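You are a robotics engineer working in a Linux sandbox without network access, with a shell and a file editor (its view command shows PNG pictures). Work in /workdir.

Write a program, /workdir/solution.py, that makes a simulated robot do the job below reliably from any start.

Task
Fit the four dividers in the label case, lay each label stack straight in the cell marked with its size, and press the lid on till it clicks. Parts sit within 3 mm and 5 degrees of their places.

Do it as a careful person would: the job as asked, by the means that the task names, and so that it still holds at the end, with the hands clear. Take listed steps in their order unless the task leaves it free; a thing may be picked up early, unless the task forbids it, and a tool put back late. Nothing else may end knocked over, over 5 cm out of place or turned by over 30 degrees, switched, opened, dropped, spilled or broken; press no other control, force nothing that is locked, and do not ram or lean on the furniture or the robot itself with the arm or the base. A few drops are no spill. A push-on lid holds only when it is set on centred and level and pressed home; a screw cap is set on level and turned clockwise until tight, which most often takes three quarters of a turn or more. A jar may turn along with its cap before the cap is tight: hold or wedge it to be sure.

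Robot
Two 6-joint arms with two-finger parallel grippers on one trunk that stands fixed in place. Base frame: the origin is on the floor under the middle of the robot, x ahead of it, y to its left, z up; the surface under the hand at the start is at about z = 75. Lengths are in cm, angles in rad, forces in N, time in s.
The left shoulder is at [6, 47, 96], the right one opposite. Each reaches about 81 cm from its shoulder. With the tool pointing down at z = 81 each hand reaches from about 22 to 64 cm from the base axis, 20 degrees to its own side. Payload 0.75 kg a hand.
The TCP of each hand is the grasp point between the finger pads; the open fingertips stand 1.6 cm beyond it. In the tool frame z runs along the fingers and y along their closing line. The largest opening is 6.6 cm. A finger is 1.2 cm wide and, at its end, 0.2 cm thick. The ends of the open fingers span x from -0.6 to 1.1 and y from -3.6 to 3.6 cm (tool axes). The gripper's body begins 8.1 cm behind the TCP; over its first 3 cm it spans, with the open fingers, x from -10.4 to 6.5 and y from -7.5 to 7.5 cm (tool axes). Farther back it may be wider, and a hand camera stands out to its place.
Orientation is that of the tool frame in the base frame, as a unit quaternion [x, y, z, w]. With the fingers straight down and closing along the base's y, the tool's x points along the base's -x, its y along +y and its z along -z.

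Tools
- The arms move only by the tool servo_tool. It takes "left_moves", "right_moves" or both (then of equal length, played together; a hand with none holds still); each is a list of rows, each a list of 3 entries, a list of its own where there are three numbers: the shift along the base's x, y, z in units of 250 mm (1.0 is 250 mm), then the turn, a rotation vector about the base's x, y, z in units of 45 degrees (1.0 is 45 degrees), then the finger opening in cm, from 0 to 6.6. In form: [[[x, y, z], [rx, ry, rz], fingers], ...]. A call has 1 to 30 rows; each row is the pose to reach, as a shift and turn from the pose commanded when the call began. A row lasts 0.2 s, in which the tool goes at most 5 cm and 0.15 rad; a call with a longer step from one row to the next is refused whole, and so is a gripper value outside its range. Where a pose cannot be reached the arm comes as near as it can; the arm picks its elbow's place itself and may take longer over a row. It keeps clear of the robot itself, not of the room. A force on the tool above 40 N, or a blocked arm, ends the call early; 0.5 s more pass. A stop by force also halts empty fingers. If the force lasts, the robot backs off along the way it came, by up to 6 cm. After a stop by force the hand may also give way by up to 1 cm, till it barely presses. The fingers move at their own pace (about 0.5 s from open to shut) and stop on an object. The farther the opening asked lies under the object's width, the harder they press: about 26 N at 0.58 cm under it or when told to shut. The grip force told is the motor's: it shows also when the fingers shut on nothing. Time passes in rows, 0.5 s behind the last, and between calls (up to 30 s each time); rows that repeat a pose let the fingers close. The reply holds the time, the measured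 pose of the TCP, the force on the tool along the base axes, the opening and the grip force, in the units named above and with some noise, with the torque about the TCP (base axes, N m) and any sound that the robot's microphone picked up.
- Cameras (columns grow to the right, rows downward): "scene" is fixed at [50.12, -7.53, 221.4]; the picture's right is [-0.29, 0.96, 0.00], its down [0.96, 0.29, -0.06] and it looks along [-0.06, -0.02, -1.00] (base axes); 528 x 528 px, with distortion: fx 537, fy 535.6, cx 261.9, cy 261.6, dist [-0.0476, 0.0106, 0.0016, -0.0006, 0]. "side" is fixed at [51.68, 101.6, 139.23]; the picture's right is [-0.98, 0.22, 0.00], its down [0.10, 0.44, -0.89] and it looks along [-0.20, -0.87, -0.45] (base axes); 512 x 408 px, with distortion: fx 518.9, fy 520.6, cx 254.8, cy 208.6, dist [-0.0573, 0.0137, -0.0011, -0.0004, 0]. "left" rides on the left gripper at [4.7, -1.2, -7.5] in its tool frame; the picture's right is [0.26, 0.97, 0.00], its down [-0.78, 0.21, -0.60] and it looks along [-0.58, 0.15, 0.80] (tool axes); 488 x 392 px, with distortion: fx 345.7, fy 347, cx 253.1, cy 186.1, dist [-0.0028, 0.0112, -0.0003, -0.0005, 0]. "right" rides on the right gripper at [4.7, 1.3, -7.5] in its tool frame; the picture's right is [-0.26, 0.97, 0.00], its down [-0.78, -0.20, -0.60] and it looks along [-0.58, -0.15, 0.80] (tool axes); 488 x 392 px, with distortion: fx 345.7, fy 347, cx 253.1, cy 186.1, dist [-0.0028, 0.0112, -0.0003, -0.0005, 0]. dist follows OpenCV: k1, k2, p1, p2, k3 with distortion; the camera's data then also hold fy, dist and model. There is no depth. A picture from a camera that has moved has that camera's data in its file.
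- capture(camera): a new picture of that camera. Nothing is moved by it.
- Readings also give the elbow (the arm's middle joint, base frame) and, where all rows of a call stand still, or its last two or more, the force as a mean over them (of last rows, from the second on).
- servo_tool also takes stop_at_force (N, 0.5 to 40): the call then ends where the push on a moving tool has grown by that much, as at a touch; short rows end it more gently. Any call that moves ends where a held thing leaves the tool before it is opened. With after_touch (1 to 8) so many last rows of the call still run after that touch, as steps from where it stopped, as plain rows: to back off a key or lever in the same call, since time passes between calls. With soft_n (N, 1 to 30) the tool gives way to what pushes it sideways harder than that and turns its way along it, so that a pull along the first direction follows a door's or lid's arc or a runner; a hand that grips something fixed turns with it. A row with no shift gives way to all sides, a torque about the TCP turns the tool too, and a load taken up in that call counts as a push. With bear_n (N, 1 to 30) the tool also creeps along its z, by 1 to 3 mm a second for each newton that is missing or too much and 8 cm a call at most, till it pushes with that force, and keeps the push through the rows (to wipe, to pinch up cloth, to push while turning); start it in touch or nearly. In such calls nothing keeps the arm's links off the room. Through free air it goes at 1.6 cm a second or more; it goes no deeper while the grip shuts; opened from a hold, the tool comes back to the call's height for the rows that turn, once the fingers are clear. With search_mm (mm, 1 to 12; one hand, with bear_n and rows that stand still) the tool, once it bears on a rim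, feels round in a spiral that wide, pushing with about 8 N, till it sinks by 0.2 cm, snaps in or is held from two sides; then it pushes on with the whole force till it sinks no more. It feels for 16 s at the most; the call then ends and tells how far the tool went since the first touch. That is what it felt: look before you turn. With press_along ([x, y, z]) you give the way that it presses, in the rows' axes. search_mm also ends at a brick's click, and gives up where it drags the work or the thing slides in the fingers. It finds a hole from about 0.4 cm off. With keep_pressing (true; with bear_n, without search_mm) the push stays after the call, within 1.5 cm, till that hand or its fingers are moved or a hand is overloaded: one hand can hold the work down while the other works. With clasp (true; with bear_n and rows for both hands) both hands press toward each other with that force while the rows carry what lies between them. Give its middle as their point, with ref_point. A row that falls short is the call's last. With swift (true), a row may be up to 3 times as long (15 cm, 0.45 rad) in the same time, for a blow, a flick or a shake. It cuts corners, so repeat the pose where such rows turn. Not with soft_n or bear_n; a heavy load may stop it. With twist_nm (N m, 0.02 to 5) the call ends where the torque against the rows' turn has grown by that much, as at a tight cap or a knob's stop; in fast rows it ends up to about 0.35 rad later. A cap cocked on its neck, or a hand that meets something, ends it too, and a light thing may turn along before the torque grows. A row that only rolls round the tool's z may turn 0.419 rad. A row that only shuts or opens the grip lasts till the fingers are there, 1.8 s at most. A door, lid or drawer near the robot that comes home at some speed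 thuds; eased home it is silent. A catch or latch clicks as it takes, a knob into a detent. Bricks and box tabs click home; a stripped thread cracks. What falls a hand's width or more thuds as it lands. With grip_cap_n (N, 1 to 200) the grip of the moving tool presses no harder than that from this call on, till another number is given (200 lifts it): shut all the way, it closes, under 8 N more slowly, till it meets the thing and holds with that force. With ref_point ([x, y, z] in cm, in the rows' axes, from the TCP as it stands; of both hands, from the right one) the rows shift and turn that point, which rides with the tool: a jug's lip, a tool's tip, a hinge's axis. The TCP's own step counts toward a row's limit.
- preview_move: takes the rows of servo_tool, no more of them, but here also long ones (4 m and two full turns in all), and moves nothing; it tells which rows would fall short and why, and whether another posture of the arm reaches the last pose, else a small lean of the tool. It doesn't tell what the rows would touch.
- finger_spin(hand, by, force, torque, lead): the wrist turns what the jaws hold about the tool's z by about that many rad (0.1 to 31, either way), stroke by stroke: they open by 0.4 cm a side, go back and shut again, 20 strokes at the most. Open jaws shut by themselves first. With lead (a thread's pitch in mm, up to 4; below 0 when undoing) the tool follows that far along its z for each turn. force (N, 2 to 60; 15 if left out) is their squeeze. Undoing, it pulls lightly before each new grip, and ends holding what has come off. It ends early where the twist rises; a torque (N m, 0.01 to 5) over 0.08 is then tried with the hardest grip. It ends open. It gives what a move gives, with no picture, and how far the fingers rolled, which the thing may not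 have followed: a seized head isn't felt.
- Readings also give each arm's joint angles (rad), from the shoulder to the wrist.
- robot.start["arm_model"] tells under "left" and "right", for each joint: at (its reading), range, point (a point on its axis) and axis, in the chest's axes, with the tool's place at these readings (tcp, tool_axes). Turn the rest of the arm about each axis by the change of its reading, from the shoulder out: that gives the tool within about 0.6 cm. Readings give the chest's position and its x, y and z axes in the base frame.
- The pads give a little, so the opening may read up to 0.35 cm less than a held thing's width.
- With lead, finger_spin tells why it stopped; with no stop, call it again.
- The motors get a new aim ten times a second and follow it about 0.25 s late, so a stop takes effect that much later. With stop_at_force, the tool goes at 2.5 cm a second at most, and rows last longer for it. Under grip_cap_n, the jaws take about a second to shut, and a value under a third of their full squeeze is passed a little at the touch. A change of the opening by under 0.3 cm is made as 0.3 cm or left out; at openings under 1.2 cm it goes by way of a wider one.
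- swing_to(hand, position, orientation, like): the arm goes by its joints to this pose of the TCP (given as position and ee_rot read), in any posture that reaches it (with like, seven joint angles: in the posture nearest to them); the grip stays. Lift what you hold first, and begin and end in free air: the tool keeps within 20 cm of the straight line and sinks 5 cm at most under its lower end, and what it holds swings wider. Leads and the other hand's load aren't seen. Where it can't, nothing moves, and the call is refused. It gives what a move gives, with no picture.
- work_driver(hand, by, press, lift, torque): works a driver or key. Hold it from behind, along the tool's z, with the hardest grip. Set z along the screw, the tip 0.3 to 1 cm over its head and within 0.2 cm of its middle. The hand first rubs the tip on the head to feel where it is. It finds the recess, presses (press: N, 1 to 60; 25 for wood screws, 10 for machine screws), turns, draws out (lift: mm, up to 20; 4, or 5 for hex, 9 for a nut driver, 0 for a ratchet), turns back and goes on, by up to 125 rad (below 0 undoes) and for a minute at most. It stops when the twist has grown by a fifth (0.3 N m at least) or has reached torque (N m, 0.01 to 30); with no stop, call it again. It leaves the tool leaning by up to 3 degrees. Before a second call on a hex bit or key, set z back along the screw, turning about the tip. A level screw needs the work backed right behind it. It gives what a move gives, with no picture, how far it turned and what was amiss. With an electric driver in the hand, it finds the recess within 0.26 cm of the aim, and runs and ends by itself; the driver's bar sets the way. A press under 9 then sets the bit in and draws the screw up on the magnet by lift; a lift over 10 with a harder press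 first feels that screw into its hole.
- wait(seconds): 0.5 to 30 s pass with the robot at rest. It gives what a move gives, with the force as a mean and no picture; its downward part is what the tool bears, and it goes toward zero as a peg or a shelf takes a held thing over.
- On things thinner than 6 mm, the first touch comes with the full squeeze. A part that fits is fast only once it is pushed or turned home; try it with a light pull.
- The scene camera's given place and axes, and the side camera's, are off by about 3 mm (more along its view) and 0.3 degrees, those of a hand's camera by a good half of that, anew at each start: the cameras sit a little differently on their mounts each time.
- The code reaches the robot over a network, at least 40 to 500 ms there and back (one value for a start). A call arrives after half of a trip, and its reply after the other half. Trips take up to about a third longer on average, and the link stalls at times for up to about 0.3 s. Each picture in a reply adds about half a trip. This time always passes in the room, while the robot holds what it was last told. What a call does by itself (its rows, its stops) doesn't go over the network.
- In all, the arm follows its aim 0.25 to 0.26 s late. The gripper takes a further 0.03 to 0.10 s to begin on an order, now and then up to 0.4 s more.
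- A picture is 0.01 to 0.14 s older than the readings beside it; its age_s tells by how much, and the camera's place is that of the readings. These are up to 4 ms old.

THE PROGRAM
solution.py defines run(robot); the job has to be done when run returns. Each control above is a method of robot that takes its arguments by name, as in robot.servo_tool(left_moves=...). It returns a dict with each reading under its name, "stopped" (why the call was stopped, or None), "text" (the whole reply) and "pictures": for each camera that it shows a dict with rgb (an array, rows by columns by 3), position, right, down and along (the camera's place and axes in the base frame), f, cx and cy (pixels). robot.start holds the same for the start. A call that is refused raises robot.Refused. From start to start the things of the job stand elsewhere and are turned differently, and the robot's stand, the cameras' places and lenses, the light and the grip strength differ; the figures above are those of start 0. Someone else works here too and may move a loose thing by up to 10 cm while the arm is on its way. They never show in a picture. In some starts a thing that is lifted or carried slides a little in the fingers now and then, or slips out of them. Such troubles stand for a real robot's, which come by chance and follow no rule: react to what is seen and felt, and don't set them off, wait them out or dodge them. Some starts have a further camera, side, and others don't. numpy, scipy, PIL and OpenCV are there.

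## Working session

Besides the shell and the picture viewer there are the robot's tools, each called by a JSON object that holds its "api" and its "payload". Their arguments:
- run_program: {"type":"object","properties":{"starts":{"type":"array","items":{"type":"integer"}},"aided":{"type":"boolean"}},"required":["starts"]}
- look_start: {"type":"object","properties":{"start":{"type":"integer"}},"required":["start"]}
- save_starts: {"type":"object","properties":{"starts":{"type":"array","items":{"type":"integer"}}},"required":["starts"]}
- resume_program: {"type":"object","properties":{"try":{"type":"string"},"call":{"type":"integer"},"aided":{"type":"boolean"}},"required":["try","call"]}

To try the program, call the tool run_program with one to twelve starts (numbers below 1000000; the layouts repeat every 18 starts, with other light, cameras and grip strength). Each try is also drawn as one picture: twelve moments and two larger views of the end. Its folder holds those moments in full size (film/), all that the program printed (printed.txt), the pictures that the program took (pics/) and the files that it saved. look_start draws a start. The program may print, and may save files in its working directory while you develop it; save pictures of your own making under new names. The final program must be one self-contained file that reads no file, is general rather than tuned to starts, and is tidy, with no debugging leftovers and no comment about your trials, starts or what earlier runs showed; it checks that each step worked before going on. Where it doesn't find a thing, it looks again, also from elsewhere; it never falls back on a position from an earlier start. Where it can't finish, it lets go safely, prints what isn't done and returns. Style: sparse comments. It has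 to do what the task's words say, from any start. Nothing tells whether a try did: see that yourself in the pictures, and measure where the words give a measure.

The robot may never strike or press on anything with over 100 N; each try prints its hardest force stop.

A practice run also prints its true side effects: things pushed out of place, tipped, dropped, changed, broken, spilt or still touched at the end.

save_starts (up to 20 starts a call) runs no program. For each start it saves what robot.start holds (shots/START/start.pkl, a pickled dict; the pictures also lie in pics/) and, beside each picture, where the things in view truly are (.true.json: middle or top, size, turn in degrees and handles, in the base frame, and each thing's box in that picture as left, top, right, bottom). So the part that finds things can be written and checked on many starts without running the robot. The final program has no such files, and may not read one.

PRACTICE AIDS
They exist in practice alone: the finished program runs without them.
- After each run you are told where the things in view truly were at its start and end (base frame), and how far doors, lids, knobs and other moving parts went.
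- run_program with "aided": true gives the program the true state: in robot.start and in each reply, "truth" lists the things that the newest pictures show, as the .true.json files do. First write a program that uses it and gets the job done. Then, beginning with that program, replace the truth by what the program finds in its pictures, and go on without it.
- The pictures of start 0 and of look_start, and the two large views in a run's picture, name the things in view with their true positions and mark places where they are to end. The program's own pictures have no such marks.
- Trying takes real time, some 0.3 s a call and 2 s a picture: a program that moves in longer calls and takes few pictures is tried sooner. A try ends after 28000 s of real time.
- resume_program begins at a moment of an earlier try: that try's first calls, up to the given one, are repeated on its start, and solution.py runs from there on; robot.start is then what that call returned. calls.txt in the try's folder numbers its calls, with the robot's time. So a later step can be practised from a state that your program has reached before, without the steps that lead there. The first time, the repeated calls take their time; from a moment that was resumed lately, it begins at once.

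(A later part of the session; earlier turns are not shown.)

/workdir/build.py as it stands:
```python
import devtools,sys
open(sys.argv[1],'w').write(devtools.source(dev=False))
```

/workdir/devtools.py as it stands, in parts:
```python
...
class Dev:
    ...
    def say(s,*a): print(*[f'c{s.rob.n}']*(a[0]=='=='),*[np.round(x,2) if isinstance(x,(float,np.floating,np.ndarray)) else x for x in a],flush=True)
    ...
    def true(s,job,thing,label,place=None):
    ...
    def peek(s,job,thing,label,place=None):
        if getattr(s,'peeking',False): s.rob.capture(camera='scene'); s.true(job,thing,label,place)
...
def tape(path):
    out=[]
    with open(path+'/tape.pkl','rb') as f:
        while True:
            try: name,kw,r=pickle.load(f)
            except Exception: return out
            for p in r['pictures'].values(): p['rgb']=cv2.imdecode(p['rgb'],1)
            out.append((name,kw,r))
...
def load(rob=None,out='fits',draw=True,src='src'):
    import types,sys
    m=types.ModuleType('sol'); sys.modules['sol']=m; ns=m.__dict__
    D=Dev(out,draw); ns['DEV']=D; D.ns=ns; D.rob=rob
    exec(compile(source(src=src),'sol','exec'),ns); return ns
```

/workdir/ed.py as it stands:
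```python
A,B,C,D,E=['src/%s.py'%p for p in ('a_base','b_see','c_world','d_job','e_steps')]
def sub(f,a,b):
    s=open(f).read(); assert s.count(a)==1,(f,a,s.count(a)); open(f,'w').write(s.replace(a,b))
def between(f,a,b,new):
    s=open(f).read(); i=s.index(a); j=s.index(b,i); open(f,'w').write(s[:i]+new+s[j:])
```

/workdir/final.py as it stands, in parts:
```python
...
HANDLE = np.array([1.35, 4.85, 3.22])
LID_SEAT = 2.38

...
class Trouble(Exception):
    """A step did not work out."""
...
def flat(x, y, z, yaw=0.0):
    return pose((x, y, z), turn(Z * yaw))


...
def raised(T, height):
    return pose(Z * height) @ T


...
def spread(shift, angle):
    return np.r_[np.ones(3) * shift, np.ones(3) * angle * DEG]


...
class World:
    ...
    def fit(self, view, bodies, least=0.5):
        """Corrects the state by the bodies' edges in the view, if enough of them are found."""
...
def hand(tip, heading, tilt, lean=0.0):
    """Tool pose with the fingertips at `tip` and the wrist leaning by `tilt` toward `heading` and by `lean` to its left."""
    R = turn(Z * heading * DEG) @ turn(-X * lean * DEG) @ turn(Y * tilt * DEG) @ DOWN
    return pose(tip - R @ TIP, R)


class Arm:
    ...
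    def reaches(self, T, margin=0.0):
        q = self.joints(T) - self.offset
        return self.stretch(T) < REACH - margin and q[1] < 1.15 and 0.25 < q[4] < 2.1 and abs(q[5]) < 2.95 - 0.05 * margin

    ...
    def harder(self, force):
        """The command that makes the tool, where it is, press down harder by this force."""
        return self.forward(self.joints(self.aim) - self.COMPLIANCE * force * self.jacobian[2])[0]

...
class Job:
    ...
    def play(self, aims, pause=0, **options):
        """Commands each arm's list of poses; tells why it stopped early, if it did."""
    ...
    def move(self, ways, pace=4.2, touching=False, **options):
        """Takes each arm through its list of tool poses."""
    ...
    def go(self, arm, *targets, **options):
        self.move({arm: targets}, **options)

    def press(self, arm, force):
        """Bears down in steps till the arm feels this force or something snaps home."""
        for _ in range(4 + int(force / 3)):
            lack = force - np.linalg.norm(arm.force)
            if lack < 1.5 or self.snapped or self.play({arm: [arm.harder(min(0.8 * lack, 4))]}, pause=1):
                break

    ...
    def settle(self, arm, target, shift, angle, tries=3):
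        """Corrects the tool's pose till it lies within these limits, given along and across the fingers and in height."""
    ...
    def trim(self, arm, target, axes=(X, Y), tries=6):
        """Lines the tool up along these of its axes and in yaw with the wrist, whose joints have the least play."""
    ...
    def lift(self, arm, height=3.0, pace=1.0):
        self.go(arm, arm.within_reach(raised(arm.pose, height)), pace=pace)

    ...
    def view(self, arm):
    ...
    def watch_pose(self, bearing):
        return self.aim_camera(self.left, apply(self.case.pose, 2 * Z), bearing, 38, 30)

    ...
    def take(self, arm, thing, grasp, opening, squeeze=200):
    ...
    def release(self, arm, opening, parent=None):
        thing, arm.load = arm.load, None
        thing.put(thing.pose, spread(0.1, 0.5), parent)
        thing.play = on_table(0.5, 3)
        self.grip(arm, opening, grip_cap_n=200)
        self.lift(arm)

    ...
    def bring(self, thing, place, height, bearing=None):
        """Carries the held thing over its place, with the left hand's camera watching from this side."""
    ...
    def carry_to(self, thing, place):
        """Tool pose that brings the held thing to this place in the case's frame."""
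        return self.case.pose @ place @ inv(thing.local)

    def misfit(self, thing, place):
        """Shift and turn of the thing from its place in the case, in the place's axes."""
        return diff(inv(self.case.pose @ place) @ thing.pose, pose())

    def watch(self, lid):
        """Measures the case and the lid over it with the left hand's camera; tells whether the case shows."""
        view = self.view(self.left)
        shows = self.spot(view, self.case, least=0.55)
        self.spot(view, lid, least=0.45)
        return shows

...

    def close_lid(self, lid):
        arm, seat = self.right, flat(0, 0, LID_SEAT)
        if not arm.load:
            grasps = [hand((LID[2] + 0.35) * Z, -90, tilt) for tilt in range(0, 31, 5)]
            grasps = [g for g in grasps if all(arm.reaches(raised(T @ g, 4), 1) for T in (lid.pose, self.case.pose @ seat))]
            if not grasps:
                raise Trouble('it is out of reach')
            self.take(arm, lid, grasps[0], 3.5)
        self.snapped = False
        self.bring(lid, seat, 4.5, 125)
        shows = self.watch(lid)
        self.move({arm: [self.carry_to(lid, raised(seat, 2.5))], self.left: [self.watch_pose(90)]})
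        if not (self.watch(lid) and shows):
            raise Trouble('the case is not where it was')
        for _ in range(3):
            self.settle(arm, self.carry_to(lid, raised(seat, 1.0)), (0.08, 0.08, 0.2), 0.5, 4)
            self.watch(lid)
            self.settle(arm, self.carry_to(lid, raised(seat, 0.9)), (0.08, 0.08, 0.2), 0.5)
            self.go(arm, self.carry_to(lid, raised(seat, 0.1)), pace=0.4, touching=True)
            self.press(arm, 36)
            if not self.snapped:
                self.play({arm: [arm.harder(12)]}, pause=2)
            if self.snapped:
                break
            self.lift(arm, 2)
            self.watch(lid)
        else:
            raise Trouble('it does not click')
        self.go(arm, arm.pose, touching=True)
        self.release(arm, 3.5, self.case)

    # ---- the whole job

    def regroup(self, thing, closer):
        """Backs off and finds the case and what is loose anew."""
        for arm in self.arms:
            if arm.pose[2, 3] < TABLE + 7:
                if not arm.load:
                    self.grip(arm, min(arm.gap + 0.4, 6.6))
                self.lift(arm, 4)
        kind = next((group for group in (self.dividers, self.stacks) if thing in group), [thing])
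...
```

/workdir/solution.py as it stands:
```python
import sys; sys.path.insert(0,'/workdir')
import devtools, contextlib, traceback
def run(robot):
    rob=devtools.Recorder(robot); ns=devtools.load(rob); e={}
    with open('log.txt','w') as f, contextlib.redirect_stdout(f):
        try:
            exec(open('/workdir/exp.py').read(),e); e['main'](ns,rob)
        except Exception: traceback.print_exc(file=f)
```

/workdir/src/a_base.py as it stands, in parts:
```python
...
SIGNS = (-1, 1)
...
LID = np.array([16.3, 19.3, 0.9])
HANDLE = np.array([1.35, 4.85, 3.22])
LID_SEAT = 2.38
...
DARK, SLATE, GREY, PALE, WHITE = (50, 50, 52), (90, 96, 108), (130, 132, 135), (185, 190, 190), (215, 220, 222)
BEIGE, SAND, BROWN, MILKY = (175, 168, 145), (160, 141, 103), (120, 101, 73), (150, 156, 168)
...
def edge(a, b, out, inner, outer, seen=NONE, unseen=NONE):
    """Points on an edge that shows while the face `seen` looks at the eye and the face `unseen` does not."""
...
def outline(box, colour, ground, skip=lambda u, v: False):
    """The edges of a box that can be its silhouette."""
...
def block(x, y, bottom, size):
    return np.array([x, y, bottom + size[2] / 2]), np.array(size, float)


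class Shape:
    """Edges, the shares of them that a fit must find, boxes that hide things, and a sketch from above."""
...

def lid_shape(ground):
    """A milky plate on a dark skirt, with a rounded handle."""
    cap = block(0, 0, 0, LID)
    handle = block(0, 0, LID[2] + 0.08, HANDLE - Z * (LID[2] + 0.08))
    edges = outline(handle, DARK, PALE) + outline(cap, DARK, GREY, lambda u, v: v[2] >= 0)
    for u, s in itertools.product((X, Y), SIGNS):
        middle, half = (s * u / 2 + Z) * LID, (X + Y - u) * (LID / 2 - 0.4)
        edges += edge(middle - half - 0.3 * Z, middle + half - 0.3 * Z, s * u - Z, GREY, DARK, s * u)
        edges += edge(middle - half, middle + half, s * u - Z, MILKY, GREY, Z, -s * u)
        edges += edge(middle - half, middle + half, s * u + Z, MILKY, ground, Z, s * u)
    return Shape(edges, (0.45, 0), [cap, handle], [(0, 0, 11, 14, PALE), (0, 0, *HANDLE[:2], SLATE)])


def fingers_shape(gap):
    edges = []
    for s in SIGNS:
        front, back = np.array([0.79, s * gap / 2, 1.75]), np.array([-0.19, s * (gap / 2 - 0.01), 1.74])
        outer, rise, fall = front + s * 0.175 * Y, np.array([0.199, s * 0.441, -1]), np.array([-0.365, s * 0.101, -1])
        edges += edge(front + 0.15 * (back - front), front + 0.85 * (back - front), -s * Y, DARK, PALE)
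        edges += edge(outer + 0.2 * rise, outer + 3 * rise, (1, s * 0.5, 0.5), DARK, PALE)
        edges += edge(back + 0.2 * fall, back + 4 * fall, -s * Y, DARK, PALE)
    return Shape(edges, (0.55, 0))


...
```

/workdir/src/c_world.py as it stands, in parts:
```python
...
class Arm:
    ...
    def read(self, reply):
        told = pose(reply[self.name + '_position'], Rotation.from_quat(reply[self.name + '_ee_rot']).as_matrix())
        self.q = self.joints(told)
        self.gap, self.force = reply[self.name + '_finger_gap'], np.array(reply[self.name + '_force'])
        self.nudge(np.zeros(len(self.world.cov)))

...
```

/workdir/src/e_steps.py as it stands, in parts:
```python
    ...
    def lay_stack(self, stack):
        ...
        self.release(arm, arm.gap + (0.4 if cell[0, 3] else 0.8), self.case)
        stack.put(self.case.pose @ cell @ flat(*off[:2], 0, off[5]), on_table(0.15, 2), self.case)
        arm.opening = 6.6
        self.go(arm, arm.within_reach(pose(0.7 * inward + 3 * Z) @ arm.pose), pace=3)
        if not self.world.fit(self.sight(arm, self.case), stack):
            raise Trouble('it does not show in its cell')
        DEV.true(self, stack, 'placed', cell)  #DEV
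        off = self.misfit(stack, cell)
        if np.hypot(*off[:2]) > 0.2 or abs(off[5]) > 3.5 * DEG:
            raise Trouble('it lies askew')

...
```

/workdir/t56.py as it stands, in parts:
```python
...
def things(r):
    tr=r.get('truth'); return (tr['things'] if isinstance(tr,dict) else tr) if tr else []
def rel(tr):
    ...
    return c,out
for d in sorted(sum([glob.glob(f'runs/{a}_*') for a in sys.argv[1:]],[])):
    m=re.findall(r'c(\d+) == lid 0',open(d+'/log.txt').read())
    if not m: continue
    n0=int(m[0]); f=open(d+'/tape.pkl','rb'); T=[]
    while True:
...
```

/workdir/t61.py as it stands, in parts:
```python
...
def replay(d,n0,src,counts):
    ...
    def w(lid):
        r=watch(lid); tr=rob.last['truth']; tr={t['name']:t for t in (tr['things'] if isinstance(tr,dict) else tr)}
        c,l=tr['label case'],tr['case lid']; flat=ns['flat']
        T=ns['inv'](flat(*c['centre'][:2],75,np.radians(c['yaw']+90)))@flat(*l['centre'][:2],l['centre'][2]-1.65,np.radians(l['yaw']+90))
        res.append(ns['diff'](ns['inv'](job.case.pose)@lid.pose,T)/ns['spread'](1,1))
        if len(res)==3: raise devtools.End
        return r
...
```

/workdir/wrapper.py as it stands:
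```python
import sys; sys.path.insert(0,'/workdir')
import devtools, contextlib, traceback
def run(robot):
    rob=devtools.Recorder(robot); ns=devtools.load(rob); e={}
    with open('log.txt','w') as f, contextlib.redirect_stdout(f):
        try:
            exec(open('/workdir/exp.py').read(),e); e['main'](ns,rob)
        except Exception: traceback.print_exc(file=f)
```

View /workdir/m1.png

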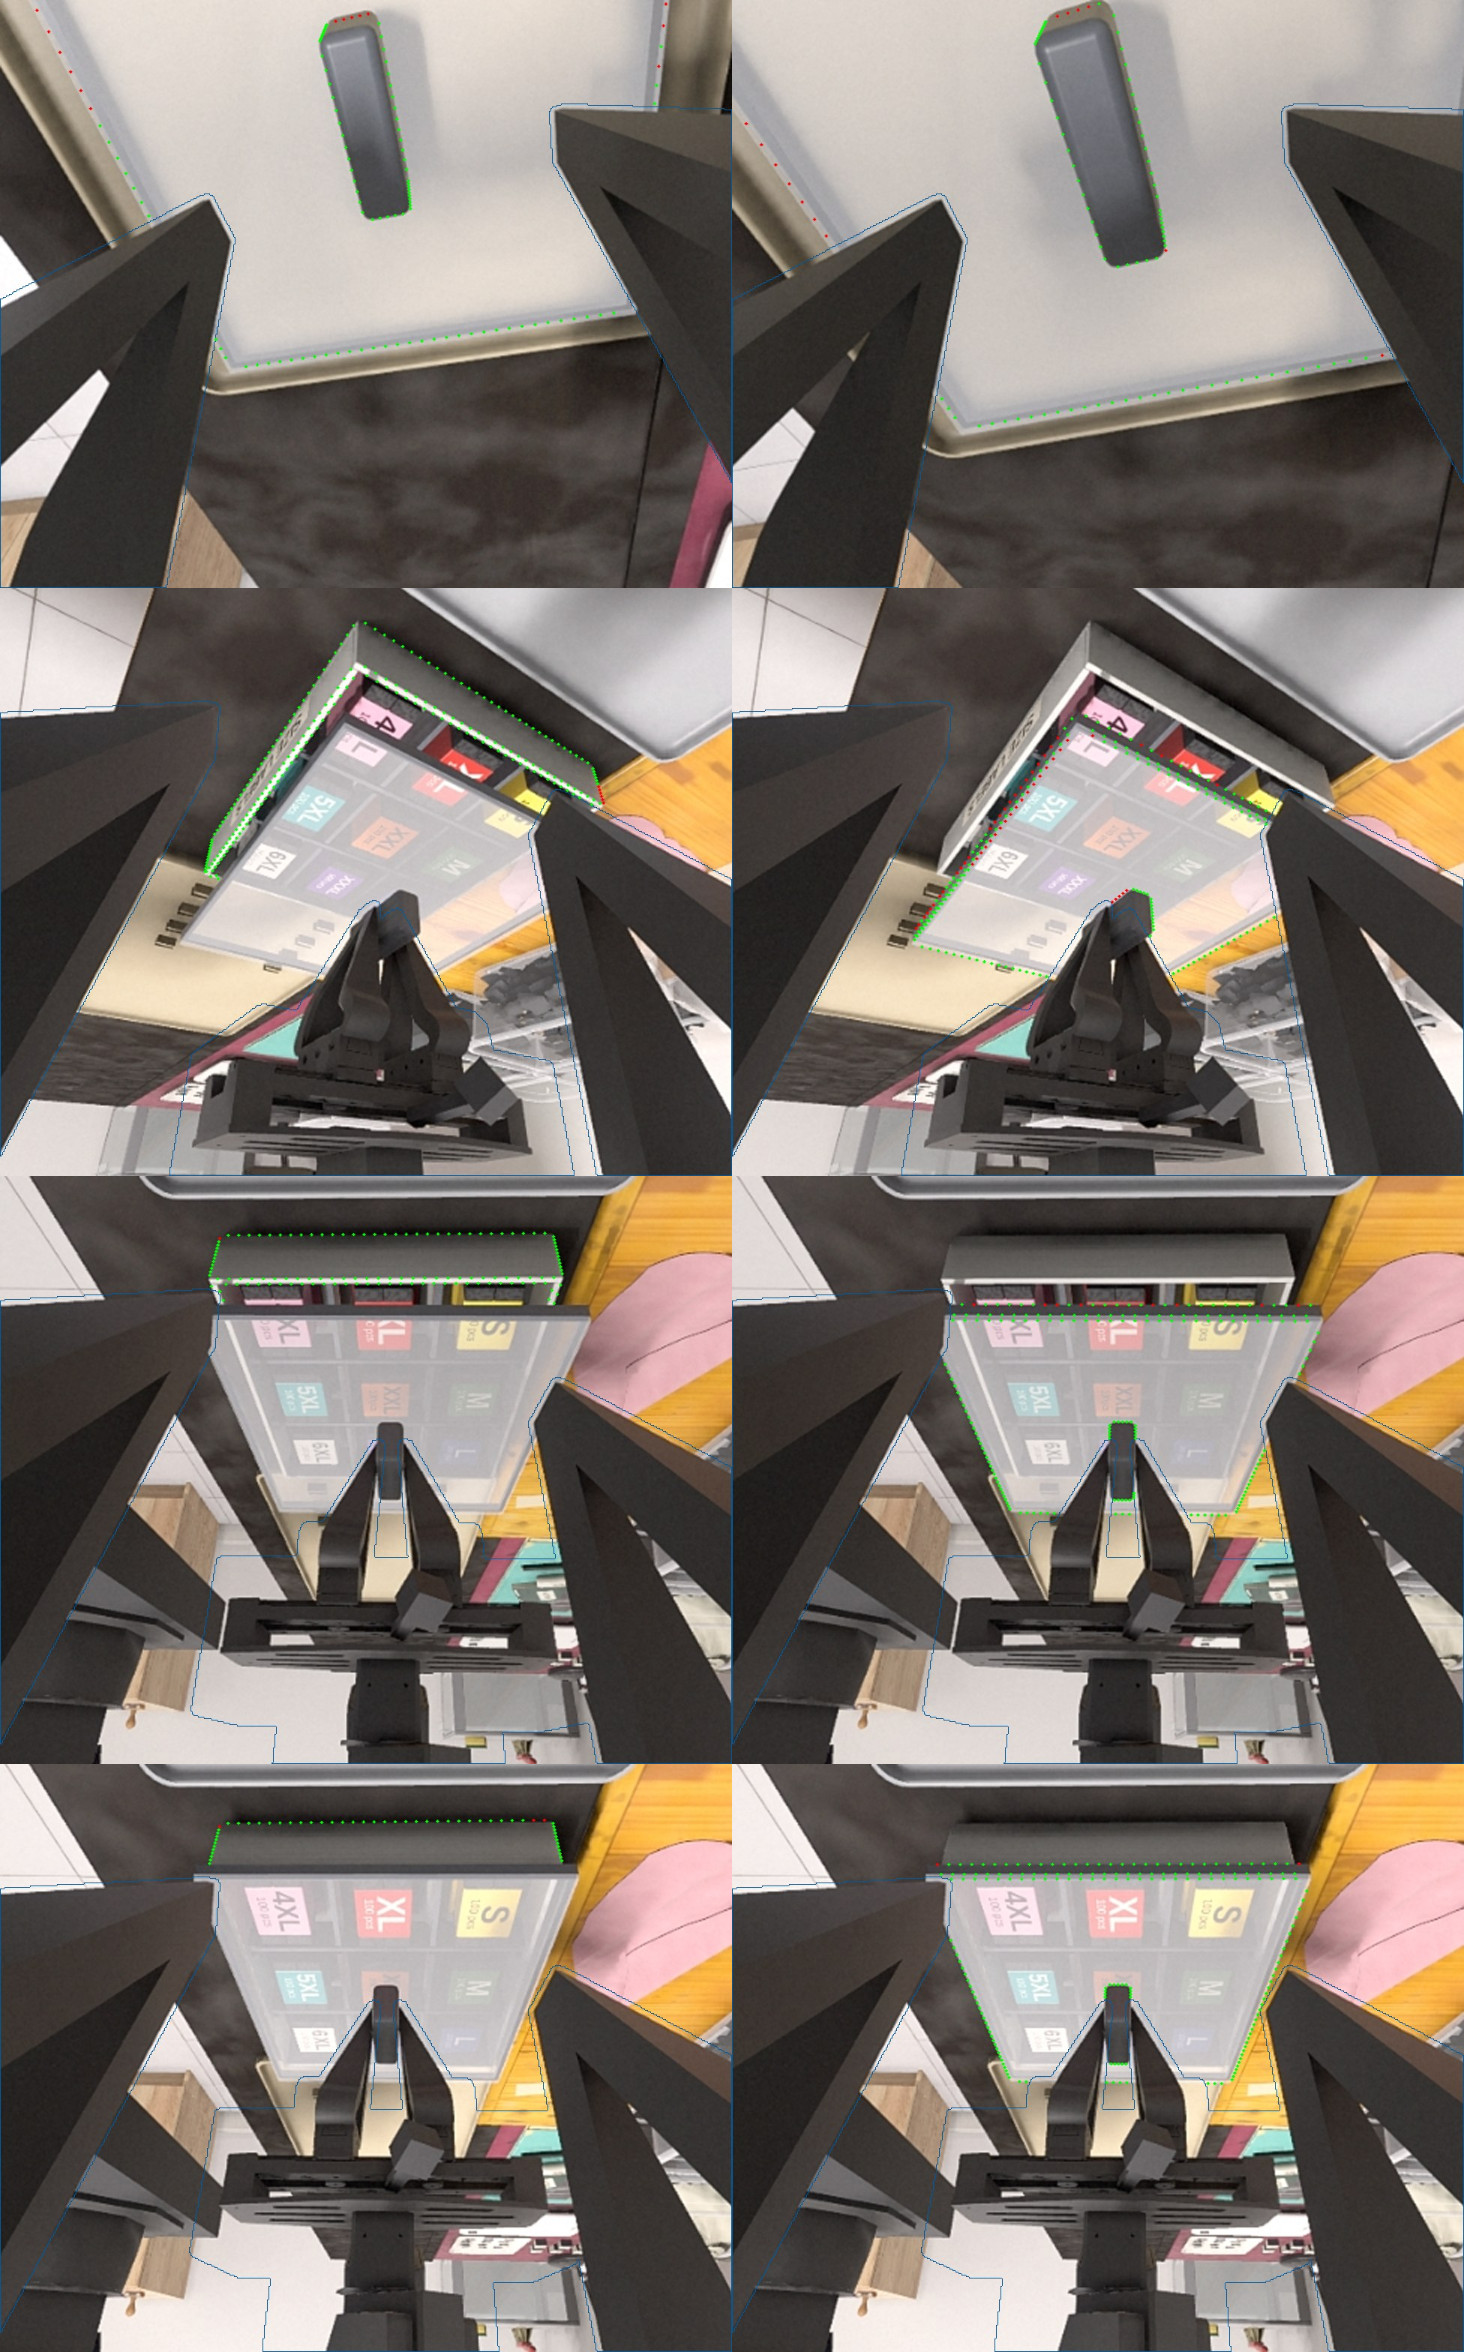

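```bash
cd /workdir && export OMP_NUM_THREADS=1; python - <<'EOF'
from ed import *
between(A,"def lid_shape","def fingers_shape",'''def lid_shape(ground):
    """A milky plate on a dark skirt; on pale ground, only the skirt shows through the plate's far edges."""
    cap = block(0, 0, 0, LID)
    handle = block(0, 0, LID[2], HANDLE - Z * LID[2])
    edges = outline(handle, DARK, PALE) + outline(cap, DARK, GREY, lambda u, v: v[2] >= 0)
    for u, s in itertools.product((X, Y), SIGNS):
        plate = (s * u / 2 + Z) * LID + np.outer(SIGNS, (X + Y - u) * (LID / 2 - 0.4))
        skirt = plate - 0.3 * Z
        edges += edge(*skirt, s * u - Z, GREY, DARK, s * u) + edge(*plate, s * u - Z, MILKY, GREY, Z, -s * u)
        edges += edge(*(plate if ground == DARK else skirt), s * u + Z, MILKY, ground, Z, s * u)
    return Shape(edges, (0.45, 0), [cap, handle], [(0, 0, 11, 14, PALE), (0, 0, *HANDLE[:2], SLATE)])


''')
EOF
python t61.py d; sed -i 's/HANDLE = np.array(\[1.35, 4.85, 3.22\])/HANDLE = np.array([1.36, 4.8, 3.24])/' src/a_base.py; python t61.py;  sed -i 's/HANDLE = np.array(\[1.36, 4.8, 3.24\])/HANDLE = np.array([1.35, 4.9, 3.2])/' src/a_base.py; python t61.py; python mont.py m1.png /tmp/fits/030_start3018/00{1,2}.jpg /tmp/fits/030_start3025/00{1,2}.jpg
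```

```text
[]
28
[[-0.01 -0.09 -0.03 -1.74  0.03 -0.11]
 [-0.01  0.01 -0.01  0.2   0.23  0.01]
 [-0.02  0.06  0.    0.11  0.18  0.  ]]
[[0.07 0.06 0.04 0.4  0.22 0.52]
 [0.04 0.05 0.04 0.27 0.25 0.54]
 [0.04 0.04 0.04 0.15 0.17 0.35]]
max [[0.16 0.21 0.12 2.73 0.53 1.02]
 [0.09 0.13 0.09 0.93 0.87 0.82]
 [0.09 0.14 0.1  0.51 0.57 0.82]]
r 81 [0.78 0.52 0.33 2.31] [0.52 0.03 0.12 0.  ] [1.   1.   0.59 9.  ] fails 0
l 127 [0.75 0.68 0.37 2.44] [0.41 0.25 0.2  0.  ] [ 0.99  0.98  0.61 28.  ] fails 4
[]
28
[[-0.01 -0.09 -0.03 -1.75  0.03 -0.1 ]
 [-0.01  0.01 -0.01  0.2   0.23  0.02]
 [-0.02  0.06  0.    0.11  0.18  0.01]]
[[0.07 0.06 0.05 0.39 0.22 0.5 ]
 [0.04 0.05 0.04 0.27 0.26 0.54]
 [0.04 0.04 0.04 0.15 0.17 0.34]]
max [[0.16 0.23 0.14 2.65 0.53 0.96]
 [0.09 0.13 0.09 0.92 0.88 0.81]
 [0.09 0.14 0.1  0.52 0.47 0.81]]
r 73 [0.8  0.56 0.39 2.15] [0.55 0.03 0.16 0.  ] [1.   1.   0.59 9.  ] fails 0
l 123 [0.78 0.71 0.39 2.15] [0.43 0.24 0.21 0.  ] [ 1.    1.    0.57 16.  ] fails 1
[]
28
[[-0.01 -0.09 -0.04 -1.76 -0.02 -0.02]
 [-0.01  0.   -0.02  0.19  0.19  0.06]
 [-0.02  0.05  0.    0.11  0.15  0.03]]
[[0.07 0.06 0.04 0.38 0.19 0.48]
 [0.04 0.05 0.04 0.26 0.22 0.51]
 [0.04 0.04 0.04 0.14 0.19 0.34]]
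max [[0.16 0.21 0.1  2.35 0.43 1.08]
 [0.09 0.12 0.1  0.84 0.55 0.83]
 [0.09 0.13 0.1  0.47 0.56 0.83]]
r 98 [0.74 0.48 0.33 2.34] [0.52 0.03 0.12 0.  ] [1.  1.  0.6 9. ] fails 0
l 148 [0.71 0.63 0.38 2.83] [0.32 0.22 0.2  0.  ] [ 0.96  0.95  0.61 30.  ] fails 8
```

View /workdir/m1.png

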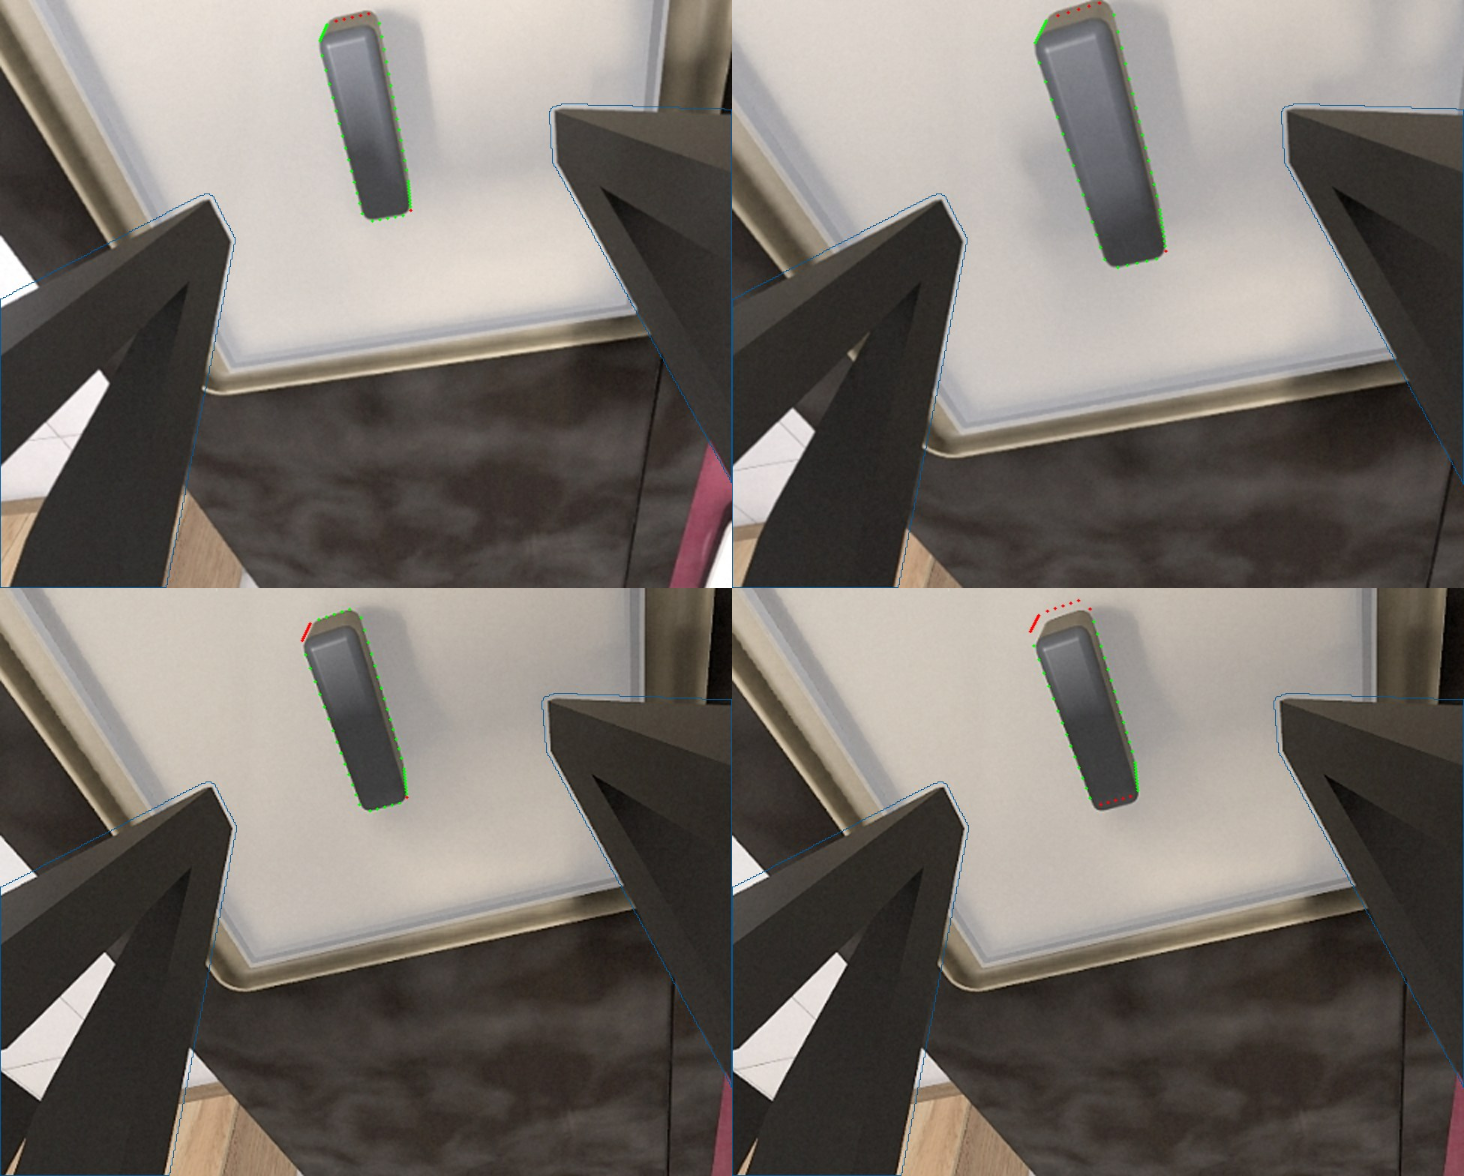

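```bash
cd /workdir && export OMP_NUM_THREADS=1; python - <<'EOF'
from ed import *
between(A,"def lid_shape","def fingers_shape",'''def lid_shape(ground):
    """A milky plate on a dark skirt; on pale ground, only the skirt shows through the plate's far edges."""
    cap, foot = block(0, 0, 0, LID - 0.3 * Z), LID[2] + 0.12
    handle = block(0, 0, foot, HANDLE - Z * foot)
    edges = outline(handle, DARK, PALE) + outline(cap, DARK, GREY, lambda u, v: v[2] >= 0)
    for u, s in itertools.product((X, Y), SIGNS):
        plate = (s * u / 2 + Z) * LID + np.outer(SIGNS, (X + Y - u) * (LID / 2 - 0.4))
        skirt = plate - 0.3 * Z
        edges += edge(*skirt, s * u - Z, GREY, DARK, s * u) + edge(*plate, s * u - Z, MILKY, GREY, Z, -s * u)
        edges += edge(*(plate if ground == DARK else skirt), s * u + Z, MILKY, ground, Z, s * u)
    return Shape(edges, (0.45, 0), [cap, handle], [(0, 0, 11, 14, PALE), (0, 0, *HANDLE[:2], SLATE)])


''')
EOF
for h in "1.35, 4.9, 3.2" "1.35, 4.96, 3.16"; do sed -i "s/^HANDLE = .*/HANDLE = np.array([$h])/" src/a_base.py; python t61.py d | tail -11; done; python mont.py m1.png /tmp/fits/030_start3018/00{1,2}.jpg /tmp/fits/030_start3025/00{1,2}.jpg
```

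```text
[[-0.02 -0.07 -0.02 -1.73  0.02 -0.03]
 [-0.01  0.01 -0.01  0.2   0.2   0.04]
 [-0.02  0.06  0.01  0.1   0.16  0.02]]
[[0.07 0.05 0.04 0.4  0.29 0.49]
 [0.04 0.04 0.03 0.26 0.24 0.53]
 [0.04 0.04 0.04 0.15 0.18 0.36]]
max [[0.17 0.19 0.13 2.67 0.57 0.92]
 [0.09 0.1  0.08 0.88 0.65 1.05]
 [0.09 0.15 0.11 0.51 0.57 0.93]]
r 60 [0.86 0.76 0.3  2.97] [0.74 0.49 0.21 0.  ] [ 1.   1.   0.4 10. ] fails 0
l 127 [0.81 0.72 0.35 1.87] [0.42 0.23 0.17 0.  ] [ 1.   1.   0.6 18. ] fails 2
[[-0.03 -0.07 -0.02 -1.72 -0.   -0.01]
 [-0.02  0.01 -0.01  0.2   0.19  0.05]
 [-0.02  0.06  0.01  0.1   0.15  0.02]]
[[0.07 0.05 0.04 0.38 0.27 0.46]
 [0.04 0.04 0.03 0.26 0.26 0.51]
 [0.04 0.04 0.04 0.15 0.19 0.34]]
max [[0.17 0.17 0.12 2.66 0.63 0.85]
 [0.1  0.09 0.07 0.87 0.65 0.82]
 [0.1  0.15 0.11 0.5  0.46 0.83]]
r 85 [0.8  0.68 0.33 2.62] [0.66 0.31 0.24 0.  ] [ 0.98  0.98  0.58 11.  ] fails 0
l 123 [0.81 0.72 0.36 1.74] [0.41 0.27 0.19 0.  ] [ 1.    1.    0.62 22.  ] fails 2
```

View /workdir/m1.png

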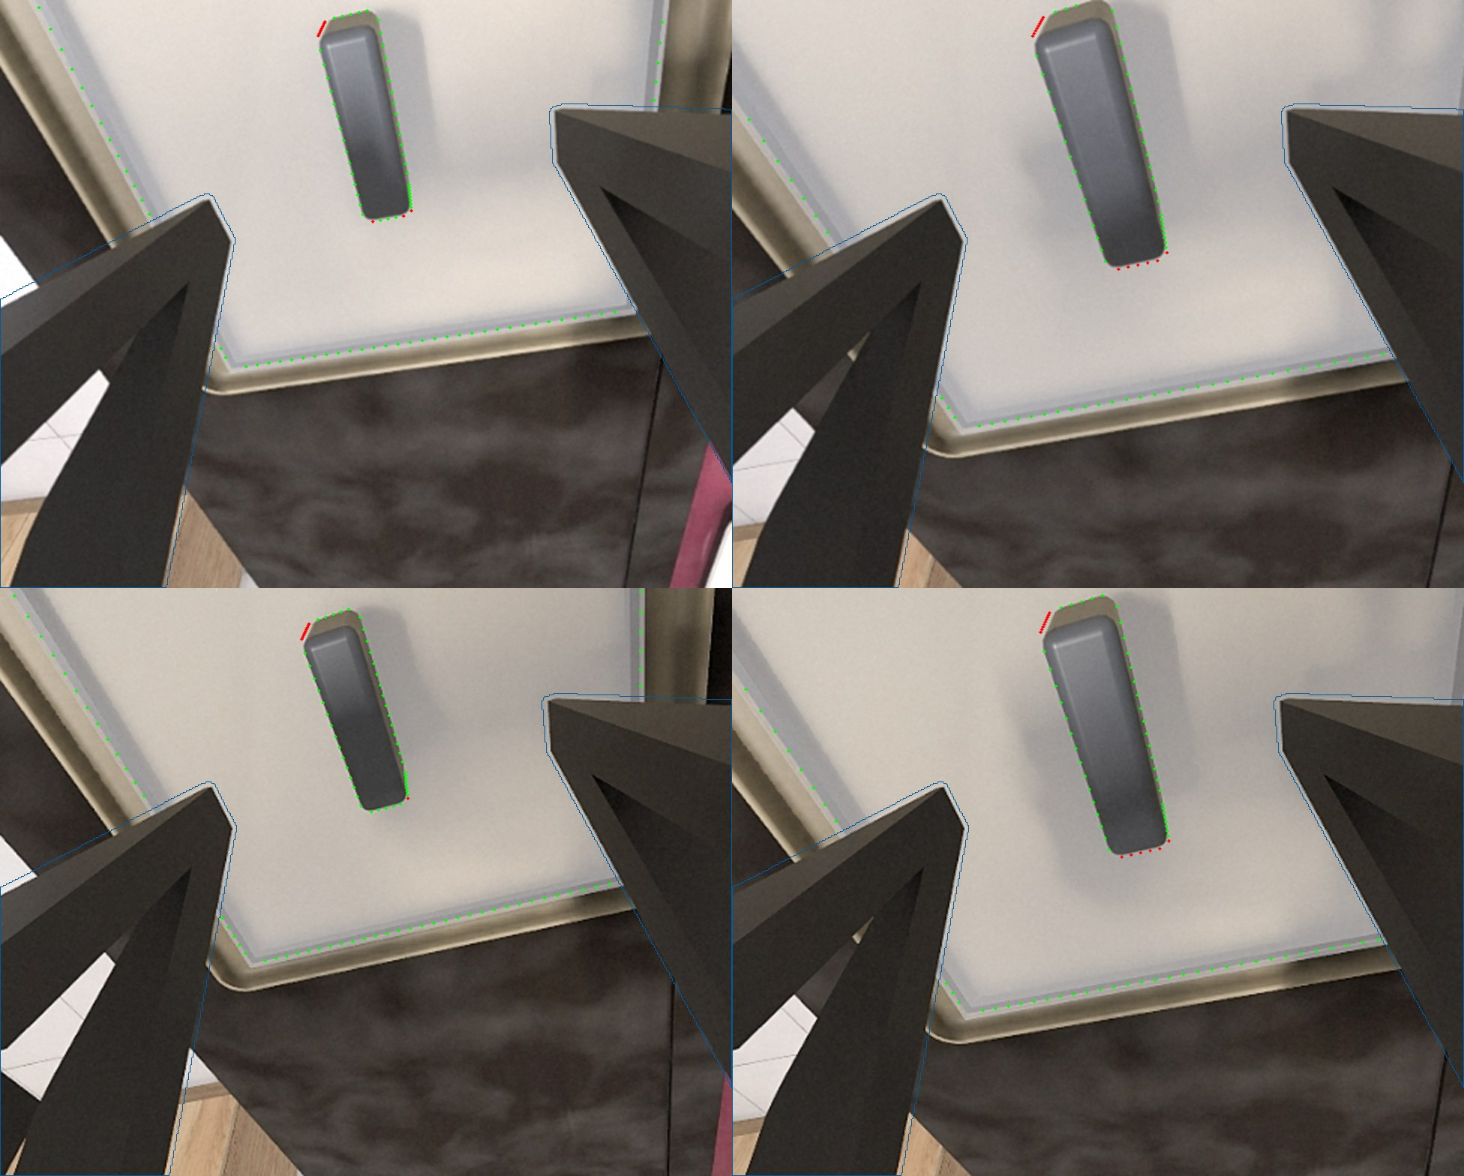

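```bash
cd /workdir && export OMP_NUM_THREADS=1; sed -i "s/^HANDLE = .*/HANDLE = np.array([1.35, 4.9, 3.2])/" src/a_base.py; sed 's/        r=watch(lid);/        r=watch(lid) if len(res)<2 else job.world.fit(job.view(job.left),lid);/' t61.py > t62.py; python t62.py
```

```text
[]
28
[[-0.02 -0.07 -0.02 -1.73  0.02 -0.03]
 [-0.01  0.01 -0.01  0.2   0.2   0.04]
 [-0.02  0.    0.02  0.05  0.16  0.04]]
[[0.07 0.05 0.04 0.4  0.29 0.49]
 [0.04 0.04 0.03 0.26 0.24 0.53]
 [0.05 0.04 0.05 0.15 0.18 0.37]]
max [[0.17 0.19 0.13 2.67 0.57 0.92]
 [0.09 0.1  0.08 0.88 0.65 1.05]
 [0.13 0.1  0.13 0.44 0.57 1.03]]
r 60 [0.86 0.76 0.3  2.97] [0.74 0.49 0.21 0.  ] [ 1.   1.   0.4 10. ] fails 0
l 127 [0.81 0.72 0.35 1.86] [0.42 0.23 0.17 0.  ] [ 1.   1.   0.6 18. ] fails 2
```

```bash
cd /workdir && export OMP_NUM_THREADS=1; cat > t63.py <<'EOF'
import devtools,glob,re,sys,pickle,numpy as np
exec(open('t56.py').read().split('for d in sorted')[0])
cells={'L':(1,-1),'M':(1,0),'S':(1,1),'XXXL':(0,-1),'XXL':(0,0),'XL':(0,1),'6XL':(-1,-1),'5XL':(-1,0),'4XL':(-1,1)}
for d in sorted(sum([glob.glob(f'runs/{a}_*') for a in sys.argv[1:]],[])):
    H=re.findall(r'c(\d+) == (\S+) ',open(d+'/log.txt').read())
    if not any(h[1]=='lid' for h in H): continue
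    f=open(d+'/tape.pkl','rb'); T=[]
    while True:
        try: T.append(rel(things(pickle.load(f)[2])))
        except Exception: break
    n1=[int(h[0]) for h in H if h[1]=='lid'][0]; out={}
    for (n,a),(m,_) in zip(H,H[1:]):
        if a in cells:
            seq=[x[1][cells[a]] for x in T[int(m):n1+12] if x and cells[a] in x[1]]
            out[a]=np.hypot(*(seq[-1]-seq[0])) if seq else -1
    cs=[x[0] for x in T[[int(h[0]) for h in H if h[1] in cells][0]:n1] if x]
    print(d[5:],' '.join(f'{k}:{v:.2f}' for k,v in out.items() if v>.11),'case',np.subtract(cs[-1]['centre'],cs[0]['centre'])[:2],cs[-1]['yaw']-cs[0]['yaw'])
EOF
python t63.py 028 029 030
```

```text
028_start3000 6XL:0.14 L:0.14 case [0.2 0. ] 0.0
028_start3001  case [0. 0.] 0.0
028_start3002 XXXL:0.14 case [0.1 0. ] 0.0
028_start3003 6XL:0.14 case [0. 0.] 0.0
028_start3004  case [0.1 0.1] 0.0
028_start3005 S:0.14 case [0. 0.] 1.0
028_start3006  case [0. 0.] 0.0
028_start3007 M:0.14 case [-0.1  0. ] 0.0
029_start3008 S:0.14 case [0.2 0. ] 0.0
029_start3009  case [0. 0.] 0.0
029_start3010 S:0.14 6XL:0.14 case [0.1 0. ] 1.0
029_start3011 XL:0.14 6XL:0.22 XXXL:0.15 case [ 0.1 -0.1] 1.0
029_start3012  case [0. 0.] 0.0
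029_start3013  case [0.2 0.1] 0.0
029_start3015 XL:0.14 S:0.14 case [-0.2 -0.1] 0.0
029_start3016  case [-0.2  0. ] 0.0
029_start3017 XL:0.14 case [-0.3  0.1] 0.0
030_start3013 S:0.11 5XL:0.13 case [-0.1  0. ] -1.0
030_start3014 S:0.14 case [0. 0.] 0.0
030_start3018 XL:0.14 6XL:0.14 XXXL:0.15 case [0.2 0.1] 0.0
030_start3019 5XL:0.13 6XL:0.22 L:0.14 case [0.1 0. ] 1.0
030_start3020 XL:0.15 5XL:0.13 case [-0.2 -0.1] -1.0
030_start3021 XXXL:0.14 case [ 0.1 -0.1] 0.0
030_start3023 XL:0.14 case [0.1 0.1] 0.0
030_start3024 S:0.14 case [0. 0.] 0.0
030_start3025  case [0. 0.] 0.0
030_start3026  case [0.1 0. ] 0.0
030_start3027  case [0. 0.] 0.0
```

```bash
cd /workdir && export OMP_NUM_THREADS=1; python - <<'EOF'
from ed import *
between(E,"    def close_lid","    # ---- the whole job",'''    def close_lid(self, lid):
        arm, seat = self.right, flat(0, 0, LID_SEAT)

        def above(height):
            return self.carry_to(lid, raised(seat, height))

        if not arm.load:
            grasps = [hand((LID[2] + 0.35) * Z, -90, tilt) for tilt in range(0, 31, 5)]
            grasps = [g for g in grasps if all(arm.reaches(raised(T @ g, 4), 1) for T in (lid.pose, self.case.pose @ seat))]
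            if not grasps:
                raise Trouble('it is out of reach')
            self.take(arm, lid, grasps[0], 3.5)
        self.snapped = False
        self.bring(lid, seat, 4.5 * Z, 125)
        shows = self.watch(lid)
        self.move({arm: [above(2.5)], self.left: [self.watch_pose(90)]})
        if not (self.watch(lid) and shows):
            raise Trouble('the case is not where it was')
        for _ in range(3):
            self.go(arm, above(1.3), pace=1.0)
            self.settle(arm, above(1.3), (0.15, 0.15, 0.25), 0.6)
            self.world.fit(self.view(self.left), lid)
            DEV.true(self, lid, 'rel', seat)  #DEV
            self.go(arm, above(0.8), pace=0.4, touching=True)
            self.trim(arm, above(0.8))
            DEV.peek(self, lid, 'entry', seat)  #DEV
            self.go(arm, above(0.1), pace=0.25, touching=True)
            self.press(arm, 36)
            if not self.snapped:
                self.play({arm: [arm.harder(12)]}, pause=2)
            DEV.say('snapped', self.snapped, arm.force, self.misfit(lid, seat) / spread(1, 1))  #DEV
            if self.snapped:
                break
            self.lift(arm, 2.5)
            self.watch(lid)
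        else:
            raise Trouble('it does not click')
        self.go(arm, raised(arm.pose, 0.15), touching=True)  # fingers that open under load would jolt the case
        self.release(arm, 3.0, self.case)
        DEV.true(self, lid, 'placed', seat)  #DEV

''')
sub(E,"np.hypot(*off[:2]) > 0.2 or","np.hypot(*off[:2]) > 0.18 or")
sub(A,"LID_SEAT = 2.38","LID_SEAT = 2.4")
EOF
cat exp.py; cmp solution.py wrapper.py; python build.py final.py; python -m pyflakes final.py 2>&1 | head
```

```text
def main(ns,robot):
    ns['run'](robot); robot.capture(camera='scene')
python3.13: No module named pyflakes
```

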